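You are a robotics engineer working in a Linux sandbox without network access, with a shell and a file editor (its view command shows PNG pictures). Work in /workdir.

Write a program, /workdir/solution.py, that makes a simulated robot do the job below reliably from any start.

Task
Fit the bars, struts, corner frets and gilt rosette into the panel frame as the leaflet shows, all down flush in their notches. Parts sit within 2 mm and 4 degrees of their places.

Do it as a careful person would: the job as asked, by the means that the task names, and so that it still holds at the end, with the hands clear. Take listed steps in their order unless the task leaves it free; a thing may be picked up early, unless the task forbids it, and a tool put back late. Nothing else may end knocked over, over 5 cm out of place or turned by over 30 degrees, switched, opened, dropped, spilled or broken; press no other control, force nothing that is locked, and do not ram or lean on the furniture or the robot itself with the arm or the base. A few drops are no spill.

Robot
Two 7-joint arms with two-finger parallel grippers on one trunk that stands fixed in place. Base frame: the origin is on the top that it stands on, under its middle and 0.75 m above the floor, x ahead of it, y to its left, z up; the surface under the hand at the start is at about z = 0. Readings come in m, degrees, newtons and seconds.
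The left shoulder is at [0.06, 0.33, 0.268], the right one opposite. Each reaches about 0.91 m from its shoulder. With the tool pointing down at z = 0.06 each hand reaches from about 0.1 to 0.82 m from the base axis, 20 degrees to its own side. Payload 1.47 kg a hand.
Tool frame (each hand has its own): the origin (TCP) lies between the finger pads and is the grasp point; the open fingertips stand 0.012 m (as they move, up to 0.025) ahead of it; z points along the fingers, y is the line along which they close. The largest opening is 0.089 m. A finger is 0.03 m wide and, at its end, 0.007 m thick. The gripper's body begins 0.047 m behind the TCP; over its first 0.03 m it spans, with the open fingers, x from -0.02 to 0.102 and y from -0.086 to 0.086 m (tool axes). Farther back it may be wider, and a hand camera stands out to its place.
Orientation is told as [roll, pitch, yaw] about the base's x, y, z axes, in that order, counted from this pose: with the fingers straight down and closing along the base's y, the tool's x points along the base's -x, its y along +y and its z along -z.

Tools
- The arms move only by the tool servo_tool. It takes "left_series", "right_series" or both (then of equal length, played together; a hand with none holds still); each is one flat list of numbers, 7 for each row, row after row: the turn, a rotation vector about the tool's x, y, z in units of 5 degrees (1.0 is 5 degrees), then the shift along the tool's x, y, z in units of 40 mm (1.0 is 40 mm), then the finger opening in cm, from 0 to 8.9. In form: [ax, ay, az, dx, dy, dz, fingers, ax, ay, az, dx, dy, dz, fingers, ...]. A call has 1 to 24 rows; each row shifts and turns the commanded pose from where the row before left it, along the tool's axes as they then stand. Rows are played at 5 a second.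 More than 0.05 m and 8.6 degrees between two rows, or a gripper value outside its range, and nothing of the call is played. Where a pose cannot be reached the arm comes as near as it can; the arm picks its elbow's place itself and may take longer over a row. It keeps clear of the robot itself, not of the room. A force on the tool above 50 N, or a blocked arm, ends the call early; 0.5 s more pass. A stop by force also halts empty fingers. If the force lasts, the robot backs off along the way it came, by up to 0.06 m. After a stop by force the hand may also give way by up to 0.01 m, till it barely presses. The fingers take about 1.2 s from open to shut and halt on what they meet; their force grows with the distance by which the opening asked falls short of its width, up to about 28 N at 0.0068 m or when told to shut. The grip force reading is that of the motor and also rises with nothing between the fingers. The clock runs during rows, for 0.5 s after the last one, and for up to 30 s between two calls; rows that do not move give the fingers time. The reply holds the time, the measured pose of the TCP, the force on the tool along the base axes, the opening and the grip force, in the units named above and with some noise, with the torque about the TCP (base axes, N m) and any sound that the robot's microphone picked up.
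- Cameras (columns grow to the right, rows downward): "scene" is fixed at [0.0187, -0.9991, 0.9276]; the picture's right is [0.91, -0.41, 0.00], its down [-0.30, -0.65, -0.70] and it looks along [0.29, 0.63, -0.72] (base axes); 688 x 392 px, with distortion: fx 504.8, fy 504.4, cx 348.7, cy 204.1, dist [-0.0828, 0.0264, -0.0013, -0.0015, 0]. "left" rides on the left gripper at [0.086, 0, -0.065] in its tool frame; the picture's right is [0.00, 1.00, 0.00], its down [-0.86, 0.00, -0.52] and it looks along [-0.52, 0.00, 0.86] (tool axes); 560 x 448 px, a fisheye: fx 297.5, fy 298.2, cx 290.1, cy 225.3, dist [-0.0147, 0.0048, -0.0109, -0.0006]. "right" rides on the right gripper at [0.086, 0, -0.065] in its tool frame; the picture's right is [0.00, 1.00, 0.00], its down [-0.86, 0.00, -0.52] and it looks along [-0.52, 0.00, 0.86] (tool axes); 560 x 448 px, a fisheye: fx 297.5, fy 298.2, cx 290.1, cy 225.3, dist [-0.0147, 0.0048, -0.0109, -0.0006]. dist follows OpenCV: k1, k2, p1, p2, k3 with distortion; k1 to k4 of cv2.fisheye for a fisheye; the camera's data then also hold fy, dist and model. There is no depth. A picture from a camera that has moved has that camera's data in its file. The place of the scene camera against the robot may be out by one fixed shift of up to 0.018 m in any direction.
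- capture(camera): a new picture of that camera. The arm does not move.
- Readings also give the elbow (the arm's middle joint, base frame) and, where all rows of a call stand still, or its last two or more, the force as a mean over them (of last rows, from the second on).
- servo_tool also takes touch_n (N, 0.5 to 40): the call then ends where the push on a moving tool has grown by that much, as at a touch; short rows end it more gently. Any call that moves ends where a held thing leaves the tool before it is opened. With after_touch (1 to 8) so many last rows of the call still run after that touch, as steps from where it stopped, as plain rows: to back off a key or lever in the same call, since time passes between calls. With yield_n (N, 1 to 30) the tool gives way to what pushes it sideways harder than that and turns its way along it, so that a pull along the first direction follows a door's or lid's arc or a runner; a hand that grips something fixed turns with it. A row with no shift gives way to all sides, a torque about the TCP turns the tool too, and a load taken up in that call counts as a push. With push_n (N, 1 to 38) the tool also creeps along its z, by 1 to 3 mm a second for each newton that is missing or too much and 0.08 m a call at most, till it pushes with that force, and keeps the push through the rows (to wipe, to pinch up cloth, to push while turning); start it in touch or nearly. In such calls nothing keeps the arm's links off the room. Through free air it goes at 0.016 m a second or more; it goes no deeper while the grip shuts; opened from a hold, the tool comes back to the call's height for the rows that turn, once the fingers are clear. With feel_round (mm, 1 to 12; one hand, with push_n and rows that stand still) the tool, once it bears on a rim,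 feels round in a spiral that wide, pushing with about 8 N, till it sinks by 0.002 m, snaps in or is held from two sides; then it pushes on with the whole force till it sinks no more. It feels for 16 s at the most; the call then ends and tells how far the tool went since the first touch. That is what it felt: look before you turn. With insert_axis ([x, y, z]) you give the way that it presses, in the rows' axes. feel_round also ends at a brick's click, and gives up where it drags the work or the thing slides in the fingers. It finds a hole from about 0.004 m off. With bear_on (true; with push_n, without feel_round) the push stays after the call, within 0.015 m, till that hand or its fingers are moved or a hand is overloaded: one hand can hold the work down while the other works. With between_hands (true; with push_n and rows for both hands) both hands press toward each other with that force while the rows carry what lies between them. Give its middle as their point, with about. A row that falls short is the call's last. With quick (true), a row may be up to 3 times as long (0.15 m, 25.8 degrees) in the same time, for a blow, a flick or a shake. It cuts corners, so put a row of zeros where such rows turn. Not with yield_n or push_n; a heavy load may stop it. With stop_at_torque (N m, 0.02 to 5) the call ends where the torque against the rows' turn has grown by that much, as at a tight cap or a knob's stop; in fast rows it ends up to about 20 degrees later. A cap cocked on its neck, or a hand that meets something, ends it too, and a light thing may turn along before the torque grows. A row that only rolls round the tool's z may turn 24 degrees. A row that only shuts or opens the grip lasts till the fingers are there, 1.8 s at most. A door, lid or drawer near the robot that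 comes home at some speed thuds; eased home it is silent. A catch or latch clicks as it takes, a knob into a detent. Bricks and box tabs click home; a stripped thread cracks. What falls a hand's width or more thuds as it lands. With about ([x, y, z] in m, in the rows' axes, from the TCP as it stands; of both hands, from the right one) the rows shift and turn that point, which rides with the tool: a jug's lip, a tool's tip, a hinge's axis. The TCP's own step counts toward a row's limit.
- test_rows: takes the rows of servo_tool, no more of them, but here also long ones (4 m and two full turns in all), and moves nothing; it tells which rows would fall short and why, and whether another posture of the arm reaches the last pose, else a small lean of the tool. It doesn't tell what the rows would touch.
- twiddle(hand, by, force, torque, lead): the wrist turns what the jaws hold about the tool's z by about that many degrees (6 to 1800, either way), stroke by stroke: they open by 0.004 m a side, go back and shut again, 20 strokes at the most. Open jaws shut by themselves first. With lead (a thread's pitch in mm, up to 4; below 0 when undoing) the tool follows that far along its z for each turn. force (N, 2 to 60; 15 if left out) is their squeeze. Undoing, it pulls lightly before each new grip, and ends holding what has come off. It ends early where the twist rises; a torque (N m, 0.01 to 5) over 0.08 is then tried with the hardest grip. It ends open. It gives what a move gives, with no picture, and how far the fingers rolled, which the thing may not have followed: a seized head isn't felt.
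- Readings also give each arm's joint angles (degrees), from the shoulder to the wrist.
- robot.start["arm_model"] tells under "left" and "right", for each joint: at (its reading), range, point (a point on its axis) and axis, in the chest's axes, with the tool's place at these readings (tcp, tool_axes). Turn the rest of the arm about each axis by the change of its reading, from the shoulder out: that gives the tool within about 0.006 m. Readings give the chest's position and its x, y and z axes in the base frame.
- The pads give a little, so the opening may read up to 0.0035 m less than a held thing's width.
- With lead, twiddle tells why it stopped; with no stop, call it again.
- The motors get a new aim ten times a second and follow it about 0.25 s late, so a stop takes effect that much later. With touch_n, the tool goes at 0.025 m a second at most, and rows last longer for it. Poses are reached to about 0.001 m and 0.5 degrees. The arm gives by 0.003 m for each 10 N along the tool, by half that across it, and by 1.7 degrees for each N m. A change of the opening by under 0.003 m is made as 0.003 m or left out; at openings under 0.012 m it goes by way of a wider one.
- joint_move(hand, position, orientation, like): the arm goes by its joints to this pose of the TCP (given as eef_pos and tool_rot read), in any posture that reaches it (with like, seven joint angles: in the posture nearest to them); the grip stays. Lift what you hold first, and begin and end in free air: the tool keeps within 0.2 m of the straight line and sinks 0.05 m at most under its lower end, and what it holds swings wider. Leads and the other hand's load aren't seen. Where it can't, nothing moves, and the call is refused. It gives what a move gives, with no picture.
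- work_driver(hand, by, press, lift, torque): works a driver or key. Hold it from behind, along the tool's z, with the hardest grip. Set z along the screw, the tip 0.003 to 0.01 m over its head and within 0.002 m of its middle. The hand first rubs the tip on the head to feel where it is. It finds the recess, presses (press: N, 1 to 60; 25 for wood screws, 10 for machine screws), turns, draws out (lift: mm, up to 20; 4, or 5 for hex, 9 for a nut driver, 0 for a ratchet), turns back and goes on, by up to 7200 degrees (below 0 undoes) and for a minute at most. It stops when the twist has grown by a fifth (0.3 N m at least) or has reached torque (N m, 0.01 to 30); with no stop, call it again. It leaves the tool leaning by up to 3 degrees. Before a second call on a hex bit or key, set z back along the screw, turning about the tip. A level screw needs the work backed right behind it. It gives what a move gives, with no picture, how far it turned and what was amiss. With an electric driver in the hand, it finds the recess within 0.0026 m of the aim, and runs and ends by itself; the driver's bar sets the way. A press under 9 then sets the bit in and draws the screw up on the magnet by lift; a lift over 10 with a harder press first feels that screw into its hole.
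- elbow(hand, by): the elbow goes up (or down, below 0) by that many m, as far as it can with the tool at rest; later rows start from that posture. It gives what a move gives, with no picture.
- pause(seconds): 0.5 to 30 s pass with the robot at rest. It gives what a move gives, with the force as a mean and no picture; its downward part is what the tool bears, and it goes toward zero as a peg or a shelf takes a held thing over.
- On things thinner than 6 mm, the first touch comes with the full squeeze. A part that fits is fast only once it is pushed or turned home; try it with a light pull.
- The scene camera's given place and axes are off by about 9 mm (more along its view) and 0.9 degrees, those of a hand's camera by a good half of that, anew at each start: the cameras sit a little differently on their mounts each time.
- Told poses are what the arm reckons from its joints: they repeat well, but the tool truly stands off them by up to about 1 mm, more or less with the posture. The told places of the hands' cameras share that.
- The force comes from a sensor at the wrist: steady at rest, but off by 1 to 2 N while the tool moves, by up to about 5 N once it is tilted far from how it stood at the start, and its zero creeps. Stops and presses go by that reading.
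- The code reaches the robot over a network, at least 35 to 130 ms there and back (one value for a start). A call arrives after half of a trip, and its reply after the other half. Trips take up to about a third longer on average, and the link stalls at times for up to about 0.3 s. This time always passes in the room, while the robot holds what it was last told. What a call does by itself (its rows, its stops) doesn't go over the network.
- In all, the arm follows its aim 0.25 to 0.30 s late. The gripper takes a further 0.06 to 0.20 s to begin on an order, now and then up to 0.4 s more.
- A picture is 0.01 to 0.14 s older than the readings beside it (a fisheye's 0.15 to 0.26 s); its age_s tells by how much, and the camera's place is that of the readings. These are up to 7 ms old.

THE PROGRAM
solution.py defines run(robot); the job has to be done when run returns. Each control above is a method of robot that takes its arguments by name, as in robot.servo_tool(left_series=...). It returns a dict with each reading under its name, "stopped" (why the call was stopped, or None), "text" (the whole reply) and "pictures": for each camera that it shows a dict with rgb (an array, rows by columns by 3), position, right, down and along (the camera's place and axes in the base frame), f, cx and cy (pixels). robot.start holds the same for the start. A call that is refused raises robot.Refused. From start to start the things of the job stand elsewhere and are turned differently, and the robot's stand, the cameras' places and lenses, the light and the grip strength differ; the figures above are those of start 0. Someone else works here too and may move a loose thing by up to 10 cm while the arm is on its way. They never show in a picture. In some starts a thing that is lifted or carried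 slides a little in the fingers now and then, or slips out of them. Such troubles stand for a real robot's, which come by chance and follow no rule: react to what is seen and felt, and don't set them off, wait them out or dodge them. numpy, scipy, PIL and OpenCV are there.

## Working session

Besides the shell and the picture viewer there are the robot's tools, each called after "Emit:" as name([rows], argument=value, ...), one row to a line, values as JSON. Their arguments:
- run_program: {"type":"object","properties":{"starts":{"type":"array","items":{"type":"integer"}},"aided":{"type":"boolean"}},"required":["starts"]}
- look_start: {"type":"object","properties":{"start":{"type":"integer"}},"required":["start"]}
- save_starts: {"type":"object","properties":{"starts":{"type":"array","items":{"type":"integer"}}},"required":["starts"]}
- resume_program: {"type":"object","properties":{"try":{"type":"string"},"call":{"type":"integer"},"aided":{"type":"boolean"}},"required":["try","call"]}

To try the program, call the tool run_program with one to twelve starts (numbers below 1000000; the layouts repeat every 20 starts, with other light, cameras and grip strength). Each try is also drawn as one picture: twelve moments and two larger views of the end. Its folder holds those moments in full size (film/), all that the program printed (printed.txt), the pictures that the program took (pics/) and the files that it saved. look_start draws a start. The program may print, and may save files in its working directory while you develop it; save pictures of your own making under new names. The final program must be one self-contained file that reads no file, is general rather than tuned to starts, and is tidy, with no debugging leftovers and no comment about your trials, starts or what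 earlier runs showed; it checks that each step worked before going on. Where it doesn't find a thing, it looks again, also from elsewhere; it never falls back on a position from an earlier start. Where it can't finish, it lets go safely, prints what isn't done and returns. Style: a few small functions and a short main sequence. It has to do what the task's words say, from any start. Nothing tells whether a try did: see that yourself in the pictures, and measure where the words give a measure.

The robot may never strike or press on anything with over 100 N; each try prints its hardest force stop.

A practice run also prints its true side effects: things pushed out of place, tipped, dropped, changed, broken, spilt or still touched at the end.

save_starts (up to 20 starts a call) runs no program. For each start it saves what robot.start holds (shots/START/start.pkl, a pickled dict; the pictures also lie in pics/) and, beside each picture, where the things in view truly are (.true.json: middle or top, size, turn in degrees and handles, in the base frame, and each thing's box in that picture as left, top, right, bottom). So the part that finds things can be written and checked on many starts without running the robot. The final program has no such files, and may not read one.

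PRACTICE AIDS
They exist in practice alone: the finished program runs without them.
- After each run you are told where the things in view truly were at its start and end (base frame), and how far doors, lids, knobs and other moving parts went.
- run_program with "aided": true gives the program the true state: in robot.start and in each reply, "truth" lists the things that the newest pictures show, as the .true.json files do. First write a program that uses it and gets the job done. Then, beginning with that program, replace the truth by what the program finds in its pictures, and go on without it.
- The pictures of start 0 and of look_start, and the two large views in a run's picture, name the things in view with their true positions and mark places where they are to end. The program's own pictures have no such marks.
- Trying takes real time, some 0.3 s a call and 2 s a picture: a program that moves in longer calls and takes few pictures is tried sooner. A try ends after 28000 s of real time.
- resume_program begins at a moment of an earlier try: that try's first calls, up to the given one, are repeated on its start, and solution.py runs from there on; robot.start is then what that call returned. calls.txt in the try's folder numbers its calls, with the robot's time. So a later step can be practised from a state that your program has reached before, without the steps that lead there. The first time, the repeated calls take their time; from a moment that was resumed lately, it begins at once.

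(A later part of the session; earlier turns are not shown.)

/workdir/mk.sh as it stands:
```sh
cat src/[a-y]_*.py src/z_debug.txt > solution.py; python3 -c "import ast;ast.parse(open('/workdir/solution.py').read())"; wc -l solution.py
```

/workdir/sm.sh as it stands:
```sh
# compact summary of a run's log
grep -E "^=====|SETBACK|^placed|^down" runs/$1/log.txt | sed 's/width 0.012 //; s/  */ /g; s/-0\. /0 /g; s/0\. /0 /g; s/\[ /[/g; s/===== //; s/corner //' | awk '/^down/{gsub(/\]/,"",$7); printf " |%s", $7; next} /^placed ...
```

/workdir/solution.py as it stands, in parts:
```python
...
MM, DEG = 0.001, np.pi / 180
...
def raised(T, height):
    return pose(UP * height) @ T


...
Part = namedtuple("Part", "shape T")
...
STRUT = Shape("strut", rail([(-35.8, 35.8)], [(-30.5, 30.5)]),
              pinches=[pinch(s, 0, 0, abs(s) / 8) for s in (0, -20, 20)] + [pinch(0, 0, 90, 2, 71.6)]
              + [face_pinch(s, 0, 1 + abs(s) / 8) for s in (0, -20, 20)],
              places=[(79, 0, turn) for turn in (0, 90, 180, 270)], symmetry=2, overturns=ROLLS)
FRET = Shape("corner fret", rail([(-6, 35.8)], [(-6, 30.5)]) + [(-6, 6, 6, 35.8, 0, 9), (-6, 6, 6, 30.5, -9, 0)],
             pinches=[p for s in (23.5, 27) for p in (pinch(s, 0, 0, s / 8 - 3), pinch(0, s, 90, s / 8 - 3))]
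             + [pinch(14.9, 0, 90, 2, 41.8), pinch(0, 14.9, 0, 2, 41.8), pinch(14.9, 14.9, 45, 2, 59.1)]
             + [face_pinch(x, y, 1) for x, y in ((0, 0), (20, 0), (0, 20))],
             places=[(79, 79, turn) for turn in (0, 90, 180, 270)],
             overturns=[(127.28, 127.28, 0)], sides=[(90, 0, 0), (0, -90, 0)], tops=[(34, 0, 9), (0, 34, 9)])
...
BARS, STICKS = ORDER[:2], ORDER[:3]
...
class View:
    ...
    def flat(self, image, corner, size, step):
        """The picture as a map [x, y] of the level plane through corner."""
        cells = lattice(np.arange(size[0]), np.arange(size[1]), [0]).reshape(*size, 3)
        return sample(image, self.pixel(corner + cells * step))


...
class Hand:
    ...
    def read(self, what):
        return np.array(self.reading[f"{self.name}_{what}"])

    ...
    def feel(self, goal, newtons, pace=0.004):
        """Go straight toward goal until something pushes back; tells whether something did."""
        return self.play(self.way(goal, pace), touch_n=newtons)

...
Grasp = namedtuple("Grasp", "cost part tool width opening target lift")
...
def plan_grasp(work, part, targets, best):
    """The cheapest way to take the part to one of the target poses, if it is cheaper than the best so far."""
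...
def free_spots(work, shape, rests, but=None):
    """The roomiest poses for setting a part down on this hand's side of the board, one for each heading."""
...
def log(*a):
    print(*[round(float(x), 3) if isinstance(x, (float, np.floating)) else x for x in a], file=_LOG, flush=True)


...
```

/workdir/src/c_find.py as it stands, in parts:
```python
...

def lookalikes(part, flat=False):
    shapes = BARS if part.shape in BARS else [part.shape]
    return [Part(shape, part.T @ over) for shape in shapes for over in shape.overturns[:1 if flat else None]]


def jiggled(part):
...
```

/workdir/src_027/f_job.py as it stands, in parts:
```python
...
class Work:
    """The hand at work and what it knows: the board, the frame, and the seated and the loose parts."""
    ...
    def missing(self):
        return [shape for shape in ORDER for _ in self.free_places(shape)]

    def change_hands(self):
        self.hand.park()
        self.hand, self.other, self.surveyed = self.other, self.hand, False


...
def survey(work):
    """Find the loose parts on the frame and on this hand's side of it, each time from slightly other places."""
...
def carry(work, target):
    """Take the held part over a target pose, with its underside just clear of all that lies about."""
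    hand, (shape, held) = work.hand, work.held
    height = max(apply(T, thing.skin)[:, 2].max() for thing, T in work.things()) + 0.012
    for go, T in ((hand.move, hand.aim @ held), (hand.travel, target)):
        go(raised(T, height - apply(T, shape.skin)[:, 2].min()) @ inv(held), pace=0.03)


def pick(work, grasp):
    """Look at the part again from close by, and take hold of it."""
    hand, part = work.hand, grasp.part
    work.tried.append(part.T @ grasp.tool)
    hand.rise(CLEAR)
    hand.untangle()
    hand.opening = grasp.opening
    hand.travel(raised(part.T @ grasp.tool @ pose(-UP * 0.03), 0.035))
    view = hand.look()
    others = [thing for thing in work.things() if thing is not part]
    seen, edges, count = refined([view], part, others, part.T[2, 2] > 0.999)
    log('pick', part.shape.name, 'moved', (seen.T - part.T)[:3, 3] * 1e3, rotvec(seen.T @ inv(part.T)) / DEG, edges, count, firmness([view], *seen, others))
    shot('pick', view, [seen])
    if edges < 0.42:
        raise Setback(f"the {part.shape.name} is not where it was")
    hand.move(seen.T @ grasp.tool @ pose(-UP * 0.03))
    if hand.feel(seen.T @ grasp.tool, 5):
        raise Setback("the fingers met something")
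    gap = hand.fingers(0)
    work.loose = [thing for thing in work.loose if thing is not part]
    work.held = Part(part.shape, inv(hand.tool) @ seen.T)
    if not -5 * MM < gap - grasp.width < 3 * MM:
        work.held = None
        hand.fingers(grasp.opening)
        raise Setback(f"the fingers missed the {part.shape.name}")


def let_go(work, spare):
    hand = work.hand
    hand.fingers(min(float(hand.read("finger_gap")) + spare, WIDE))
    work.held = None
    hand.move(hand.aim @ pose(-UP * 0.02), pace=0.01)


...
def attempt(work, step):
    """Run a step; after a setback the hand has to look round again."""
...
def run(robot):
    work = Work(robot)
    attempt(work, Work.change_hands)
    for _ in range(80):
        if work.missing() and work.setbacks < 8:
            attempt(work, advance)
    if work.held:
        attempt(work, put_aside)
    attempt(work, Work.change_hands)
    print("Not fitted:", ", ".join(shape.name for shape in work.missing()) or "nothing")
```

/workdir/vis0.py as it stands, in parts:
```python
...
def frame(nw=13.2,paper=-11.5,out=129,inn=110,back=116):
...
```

```bash
cd /workdir; python3 - <<'E'
c=open('/workdir/src/c_find.py').read()
c=c.replace('''def lookalikes(part, flat=False):
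    shapes = BARS if part.shape in BARS else [part.shape]
    return [Part(shape, part.T @ over) for shape in shapes for over in shape.overturns[:1 if flat else None]]
''','''def lookalikes(part, flat=False):
    """The part, the other kind of bar, and the same overturned; a flat part stays flat."""
    shapes = BARS if part.shape in BARS else [part.shape]
    return [Part(shape, part.T @ over) for shape in shapes for over in shape.overturns if abs(over[2, 2]) > 0.9 or not flat]
''')
open('/workdir/src/c_find.py','w').write(c)
f=open('/workdir/src/f_job.py').read()
f=f.replace("others, part.T[2, 2] > 0.999)","others, abs(part.T[2, 2]) > 0.999)")
open('/workdir/src/f_job.py','w').write(f)
E
cat > exp11.txt <<'E'


# ---- test only: turn two frets and a strut upside down, then do the job
_run = run
def flip(work, shape, rests):
    for rest in rests:
        part = work.loose[-1]
        grasp = plan_grasp(work, part, free_spots(work, shape, rest, but=part), Grasp(150, *[None] * 6))
        log('===== FLIP', shape.name, grasp.cost)
        if grasp.part is None:
            return
        pick(work, grasp)
        hand, (shape, held) = work.hand, work.held
        carry(work, grasp.target)
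        hand.feel(raised(grasp.target, -6 * MM) @ inv(held), 4)
        let_go(work, 7 * MM)
        work.loose.append(Part(shape, grasp.target))


def run(robot):
    work = Work(robot)
    work.change_hands(); work.change_hands()
    survey(work)
    for shape, rests in ((FRET, [FRET.sides, FRET.overturns[-1:]]), (FRET, [FRET.sides, FRET.overturns[-1:]]),
                         (STRUT, [[raised(STRUT.overturns[1], -3 * MM)], STRUT.overturns[-1:]])):
        parts = [p for p in work.loose if p.shape is shape and p.T[2, 2] > 0.99]
        part = min(parts, key=lambda p: norm(p.T[:2, 3] - work.frame[:2, 3] - (0, -0.24)))
        work.loose = [p for p in work.loose if p is not part] + [part]
        attempt(work, lambda w: flip(w, shape, rests))
        if work.held: attempt(work, put_aside)
    log('believed', [(p.shape.name, p.T[:3, 3] * 1e3, p.T[2, :3]) for p in work.loose])
    work.surveyed, work.setbacks = False, 0
    survey(work)
    attempt(work, Work.change_hands)
    for _ in range(80):
        if work.missing() and work.setbacks < 8:
            attempt(work, advance)
    attempt(work, Work.change_hands)
    print("Not fitted:", ", ".join(shape.name for shape in work.missing()) or "nothing")
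E
sh mk.sh; cp solution.py /tmp/dbg.py; cat /tmp/dbg.py exp11.txt > solution.py
```

```text
1206 solution.py
```

Emit:
run_program(starts=[16,1], aided=true)

```text
start 16: the program ran to its end; ended at 1546 s after 741 calls; force stops 0; side effects: none; picture: runs/029_start16/film.png
truly, at the start (base frame, m): notched bar middle [0.398, 0.109, 0.021], turned 0.0 degrees; notched bar middle [0.398, 0.209, 0.021], turned 1.0 degrees; bridging bar middle [0.388, 0.159, 0.021], turned -1.0 degrees; bridging bar middle [0.408, 0.259, 0.021], turned 0.0 degrees; short strut middle [0.493, -0.256, 0.021], turned 2.0 degrees; short strut middle [0.493, -0.306, 0.021], turned -2.0 degrees; short strut middle [0.498, -0.338, 0.021], turned -173.0 degrees; short strut middle [0.458, -0.443, 0.021], turned -47.0 degrees; corner fret middle [0.388, -0.266, 0.021], turned -90.0 degrees; corner fret middle [0.388, -0.346, 0.021], turned 180.0 degrees; corner fret middle [0.365, -0.44, 0.021], turned -31.0 degrees; corner fret middle [0.296, -0.238, 0.021], turned -18.0 degrees; gilt rosette middle [0.251, -0.379, 0.028], turned 4.0 degrees; lattice panel leaflet middle [0.666, -0.056, 0.133], turned -91.0 degrees; panel frame middle [0.388, -0.076, 0.023], turned -90.0 degrees; green work board middle [0.388, -0.076, 0.006], turned -90.0 degrees
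truly, at the end (base frame, m): notched bar middle [0.43, -0.076, 0.025], turned -90.0 degrees; notched bar middle [0.346, -0.076, 0.025], turned -90.0 degrees; bridging bar middle [0.388, -0.034, 0.025], turned 0.0 degrees; bridging bar middle [0.388, -0.119, 0.025], turned 0.0 degrees; short strut middle [0.467, -0.076, 0.025], turned 0.0 degrees; short strut middle [0.309, -0.076, 0.025], turned 0.0 degrees; short strut middle [0.388, 0.003, 0.025], turned -90.0 degrees; short strut middle [0.388, -0.156, 0.025], turned -90.0 degrees; corner fret middle [0.482, -0.171, 0.025], turned -90.0 degrees; corner fret middle [0.294, -0.171, 0.025], turned 180.0 degrees; corner fret middle [0.294, 0.018, 0.025], turned 90.0 degrees; corner fret middle [0.483, 0.017, 0.025], turned 0.0 degrees; gilt rosette middle [0.388, -0.076, 0.032], turned 90.0 degrees; paper cup middle [0.29, -0.62, 0.075], turned -105.0 degrees; sip flap middle [0.388, -0.638, 0.018], turned to 0.0 degrees (shut 0.0, open 184.0); cup lid middle [0.415, -0.645, 0.009], turned -105.0 degrees
truly, parts that move: sip flap turns from 0 (shut) to 184 (open) degrees: 0 at the start, 0 to 0 on the way, 0 at the end
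Looking again: the left hand finds no strut to take.
Looking again: the fingers met something.
Not fitted: nothing

start 1: the program ran to its end; ended at 1464 s after 745 calls; force stops 1, the hardest at 50 N; side effects: none; picture: runs/029_start1/film.png
truly, at the start (base frame, m): notched bar middle [0.398, 0.209, 0.021], turned 0.0 degrees; notched bar middle [0.398, 0.309, 0.021], turned 1.0 degrees; bridging bar middle [0.388, 0.259, 0.021], turned -1.0 degrees; bridging bar middle [0.408, 0.359, 0.021], turned 0.0 degrees; short strut middle [0.493, -0.156, 0.021], turned 2.0 degrees; short strut middle [0.493, -0.206, 0.021], turned -2.0 degrees; short strut middle [0.383, -0.308, 0.021], turned 62.0 degrees; short strut middle [0.458, -0.304, 0.021], turned 25.0 degrees; corner fret middle [0.565, -0.343, 0.017], turned 86.0 degrees; corner fret middle [0.388, -0.246, 0.021], turned 180.0 degrees; corner fret middle [0.363, -0.151, 0.021], turned -13.0 degrees; corner fret middle [0.272, -0.159, 0.021], turned -34.0 degrees; gilt rosette middle [0.233, -0.33, 0.028], turned 46.0 degrees; panel frame middle [0.388, 0.024, 0.023], turned -90.0 degrees; green work board middle [0.388, 0.024, 0.006], turned -90.0 degrees; lattice panel leaflet middle [0.66, 0.01, 0.133], turned -90.0 degrees
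truly, at the end (base frame, m): notched bar middle [0.429, 0.025, 0.025], turned -90.0 degrees; notched bar middle [0.345, 0.025, 0.025], turned -90.0 degrees; bridging bar middle [0.387, 0.067, 0.025], turned 0.0 degrees; bridging bar middle [0.387, -0.017, 0.025], turned 0.0 degrees; short strut middle [0.308, 0.025, 0.025], turned 0.0 degrees; short strut middle [0.466, 0.025, 0.025], turned 0.0 degrees; short strut middle [0.387, -0.054, 0.025], turned -90.0 degrees; short strut middle [0.386, 0.104, 0.025], turned 90.0 degrees; corner fret middle [0.293, -0.07, 0.025], turned -180.0 degrees; corner fret middle [0.292, 0.118, 0.025], turned 90.0 degrees; corner fret middle [0.481, 0.119, 0.025], turned 0.0 degrees; corner fret middle [0.481, -0.069, 0.025], turned -89.0 degrees; gilt rosette middle [0.387, 0.025, 0.032], turned 90.0 degrees; paper cup middle [0.29, -0.52, 0.075], turned -105.0 degrees; sip flap middle [0.388, -0.538, 0.018], turned to 0.0 degrees (shut 0.0, open 184.0); cup lid middle [0.415, -0.545, 0.009], turned -105.0 degrees
truly, parts that move: sip flap turns from 0 (shut) to 184 (open) degrees: 0 at the start, 0 to 0 on the way, 0 at the end
Looking again: the right hand was stopped on its way.
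Looking again: the right hand was stopped on its way.
Looking again: the left hand was stopped on its way.
Looking again: the left hand finds no strut to take.
Looking again: the right hand was stopped on its way.
Looking again: the right hand finds no corner fret to take.
Looking again: the left hand finds no corner fret to take.
Not fitted: nothing
```

```bash
cd /workdir; cp good_027.py solution.py; sync; for s in 16 1; do echo "## $s"; sh sm.sh 029_start$s | cut -c1-170; echo; grep -A10 "believed" runs/029_start$s/log.txt | grep believed | sed 's/array//g; s/  */ /g'; grep "found" runs/029_start$s/log.txt | sed -n 10,18p; done
```

```text
## 16
FLIP fret 21.701
FLIP fret 22.62
FLIP fret 21.704
FLIP fret 22.293
FLIP strut 48.133
FLIP strut 101.682
notched bar seat cost 0.41 open 0.024 lift 0.0 tips [21. 0 -5.] [0 0 -1.] at [397.32 210.51 21. ] [0 0 1.] t 420.3 |-0.22 => True
notched bar seat cost 0.516 open 0.024 lift 0.0 tips [-21. 0 -5.] [0 0 -1.] at [397.73 110.57 21. ] [0 0 1.] t 487.5 |4.8 |-0.19 => True
bridging bar seat cost 0.512 open 0.024 lift 0.0 tips [-15. 0 -5.] [0 0 -1.] at [387.67 160.58 21. ] [0 0 1.] t 523.5 |0.19 => True
bridging bar seat cost 0.626 open 0.024 lift 0.0 tips [-15. 0 -5.] [0 0 -1.] at [407.72 260.45 21. ] [0 0 1.] t 552.3 |-0.18 => True
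SETBACK the left hand finds no strut to take 367.3
strut seat cost 1.934 open 0.024 lift 0.0 tips [-7. 0 -5.] [0 0 -1.] at [497.02 -337.47 21. ] [0 0 1.] t 644.9 |0.12 => True
strut seat cost 2.443 open 0.024 lift 0.0 tips [-12.5 0 -5. ] [0 0 -1.] at [494.56 -259.29 21. ] [0 0 1.] t 701.4 |-0.05 => True
strut seat cost 6.474 open 0.024 lift 0.0 tips [0 0 -5.] [0 0 -1.] at [457.38 -442.31 21. ] [0 0 1.] t 732.4 |-0.09 => True
strut SHIFT cost 6.609 open 0.024 lift 0.0 tips [0 0 4.5] [0 0 1.] at [425.78 -326.69 21. ] [0 0 -1.] t 768.9
strut SHIFT cost 17.744 width 0.072 open 0.084 lift 0.0 tips [0 -2.11 -2.47] [0 -1. 0.02] at [507.44 -484.19 4.7 ] [-0.02 1. -0.02] t 8
strut seat cost 17.911 open 0.017 lift 0.0 tips [-7. 0 -2.] [0 0 -1.] at [468.4 -485.03 9. ] [0 0 1.] t 971.8 |-0.02 => True
fret seat cost 6.517 open 0.024 lift 0.005 tips [23.5 0 4.5] [0 0 -1.] at [276.73 -247.67 21. ] [0 0 1.] t 1030.0 |7.54 |4.28 => True
fret seat cost 6.729 open 0.024 lift 0.005 tips [0 23.5 4.5] [0 0 -1.] at [343.94 -444.44 21. ] [0 0 1.] t 1083.0 |5.12 => True
fret SHIFT cost 23.989 open 0.024 lift 0.0 tips [0 17.25 -6.33] [0 -0.87 0.5 ] at [399.97 -358.24 21. ] [0 0 -1.] t 1129.7
fret seat cost 27.073 open 0.024 lift 0.004 tips [0 9.61 11.81] [0 -0.91 -0.42] at [391.54 -363.49 18. ] [0 1. 0.] t 1190.2 |5.01 => True
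fret SHIFT cost 23.924 open 0.024 lift 0.0 tips [17.25 0 -6.33] [-0.87 0 0.5 ] at [383.99 -276.32 21. ] [0 0 -1.] t 1262.2
SETBACK the fingers met something 1301.1
fret SHIFT cost 26.898 open 0.024 lift 0.0 tips [17.25 0 -6.33] [-0.87 0 0.5 ] at [384.16 -276.42 21. ] [0 0 -1.] t 1352.5
fret seat cost 26.964 open 0.024 lift 0.004 tips [9.61 0 11.81] [-0.91 0 -0.42] at [379.4 -291.48 18. ] [1. 0 0.] t 1405.9 |4.1 => True
rosette seat cost 5.864 width 0.037 open 0.049 lift 0.0 tips [5.8 -5.8 10.1] [0.15 -0.15 -0.98] at [250.7 -378.84 21. ] [0 0 1.] t 1464 |16.75 |-0.11 => True

believed [('corner fret', ([ 276.62, -247.46, 21. ]), ([-0., -0., 1.])), ('corner fret', ([ 343.66, -444.37, 21. ]), ([-0., -0., 1.])), ('strut', ([ 497.3 , -337.48, 21. ]), ([-0., -0., 1.])), ('strut', ([ 457.22, -442.24, 21. ]), ([-0., -0., 1.])), ('strut', ([ 492.24, -255.59, 21. ]), ([0., 0., 1.])), ('rosette', ([ 250.73, -378.55, 21. ]), ([ 0., -0., 1.])), ('corner fret', ([ 399.56, -359.23, 21. ]), ([ 0., -0., -1.])), ('corner fret', ([ 383.94, -277.88, 21. ]), ([ 0., -0., -1.])), ('strut', ([ 427.42, -325.75, 21. ]), ([ 0., 0., -1.]))]
   found strut [ 494.   -259.37   21.  ] [-0. -0.  1.] 0.69
   found strut [ 497.21 -337.2    21.  ] [0. 0. 1.] 0.713
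   found strut [ 425.85 -326.95   21.  ] [-0. -0. -1.] 0.575
   found corner fret [ 276.66 -248.37   21.  ] [-0. -0.  1.] 0.642
   found corner fret [ 399.98 -358.43   21.  ] [ 0. -0. -1.] 0.638
   found strut [ 457.83 -442.33   21.  ] [-0. -0.  1.] 0.704
   found corner fret [ 344.12 -444.93   21.  ] [-0. -0.  1.] 0.703
   found corner fret [ 383.84 -276.63   21.  ] [ 0. -0. -1.] 0.595
   found rosette [ 250.59 -379.48   21.  ] [ 0. -0.  1.] 0.727
## 1
FLIP fret 22.91
FLIP fret 22.313
SETBACK the right hand was stopped on its way 146.0
FLIP fret 21.875
FLIP fret 22.275
FLIP strut 35.516
SETBACK the right hand was stopped on its way 246.1
notched bar seat cost 0.366 open 0.024 lift 0.0 tips [-21. 0 -5.] [0 0 -1.] at [397.12 308.71 21. ] [0 0 1.] t 383.6 |0.26 => True
notched bar seat cost 0.488 open 0.024 lift 0.0 tips [21. 0 -5.] [0 0 -1.] at [397.56 208.72 21. ] [0 0 1.] t 441.7 |-0.33 => True
bridging bar seat cost 0.543 open 0.024 lift 0.0 tips [-15. 0 -5.] [0 0 -1.] at [387.45 258.8 21. ] [0 0 1.] t 472.9 |8.47 |3.04 |2.42 => True
bridging bar seat cost 0.672 open 0.024 lift 0.0 tips [15. 0 -5.] [0 0 -1.] at [407.3 358.62 21. ] [0 0 1.] t 513.2
SETBACK the left hand was stopped on its way 524.5
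bridging bar seat cost 1.906 open 0.024 lift 0.0 tips [-15. 0 -5.] [0 0 -1.] at [403.97 256.03 21. ] [0 0 1.] t 576.2 |-0.41 => True
SETBACK the left hand finds no strut to take 334.2
strut seat cost 0.232 open 0.024 lift 0.0 tips [0 0 -5.] [0 0 -1.] at [458.07 -303.43 21. ] [0 0 1.] t 684.8
SETBACK the right hand was stopped on its way 726.0
strut seat cost 0.76 open 0.024 lift 0.0 tips [0 0 -5.] [0 0 -1.] at [492.71 -205.51 21. ] [0 0 1.] t 776.5 |-0.13 => True
strut seat cost 0.839 open 0.024 lift 0.0 tips [0 0 -5.] [0 0 -1.] at [492.77 -155.49 21. ] [0 0 1.] t 837.3 |-0.13 => True
strut seat cost 2.348 open 0.024 lift 0.0 tips [0.91 0 -4.96] [0.1 0 -1. ] at [352.96 -255.4 29.16] [-0.3 -0.19 0.94] t 866.0 |7.27 |-0.63 => True
strut seat cost 3.05 open 0.024 lift 0.0 tips [0 0 -5.] [0 0 -1.] at [459.93 -302.29 21. ] [0 0 1.] t 900.9 |7.44 |0.04 => True
fret seat cost 6.26 open 0.024 lift 0.005 tips [23.5 0 4.5] [0 0 -1.] at [250.83 -163.38 21. ] [0 0 1.] t 937.0 |10.95 |9.23 |8.35 |5.51 => True
fret seat cost 22.255 open 0.024 lift 0.002 tips [0 8.13 7.7 ] [0 -0.75 -0.66] at [579.28 -358.6 9.51] [0 0.41 0.91] t 1004.1 |-0.02 => True
fret SHIFT cost 23.894 open 0.024 lift 0.0 tips [17.25 0 -6.33] [-0.87 0 0.5 ] at [388.57 -207.39 21. ] [0 0 -1.] t 1054.6
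fret SHIFT cost 20.291 open 0.024 lift 0.001 tips [20.25 0 -1.13] [-0.5 0 -0.87] at [379.02 -196.08 18. ] [1. 0 0.] t 1100.5
fret seat cost 7.589 open 0.024 lift 0.005 tips [0 23.5 4.5] [0 0 -1.] at [384.62 -183.64 21. ] [0 0 1.] t 1142.2 |8.18 |4.38 => True
SETBACK the right hand finds no fret to take 634.2
SETBACK the left hand finds no fret to take 1193.0
fret seat cost 7.389 open 0.024 lift 0.005 tips [0 23.5 4.5] [0 0 -1.] at [365.49 -228.48 21. ] [0 0 1.] t 1323.5 |4.31 => True
rosette seat cost 7.164 width 0.037 open 0.049 lift 0.0 tips [5.8 -5.8 10.1] [0.15 -0.15 -0.98] at [233.03 -329.68 21. ] [0 0 1.] t 139 |0.1 => True

believed [('strut', ([ 457.76, -303.3 , 21. ]), ([-0., -0., 1.])), ('strut', ([ 492.67, -205.67, 21. ]), ([-0., 0., 1.])), ('corner fret', ([ 251.34, -162.55, 21. ]), ([-0., -0., 1.])), ('strut', ([ 493.01, -155.64, 21. ]), ([-0., 0., 1.])), ('corner fret', ([ 577.94, -358.62, 10.5 ]), ([-0. , 0.41, 0.91])), ('rosette', ([ 233.23, -329.67, 21. ]), ([-0., 0., 1.])), ('corner fret', ([ 391.15, -208.02, 21. ]), ([ 0., -0., -1.])), ('strut', ([ 348.1 , -255.77, 21. ]), ([0., 0., 1.]))]
   found strut [ 352.81 -255.19   29.91] [0.31 0.2  0.93] 0.696
   found strut [ 457.97 -303.39   21.  ] [0. 0. 1.] 0.709
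   found corner fret [ 250.98 -163.06   21.  ] [-0. -0.  1.] 0.73
   found strut [ 492.79 -205.73   21.  ] [ 0. -0.  1.] 0.721
   found strut [ 493.04 -155.66   21.  ] [0. 0. 1.] 0.727
   found corner fret [ 388.55 -207.28   21.  ] [ 0. -0. -1.] 0.696
   found corner fret [ 578.37 -358.5    10.21] [0.   0.41 0.91] 0.752
   found rosette [ 233.3  -329.74   21.  ] [-0.  0.  1.] 0.746
   found corner fret [ 351.8  -220.92   17.64] [0. 1. 0.] 0.686
```

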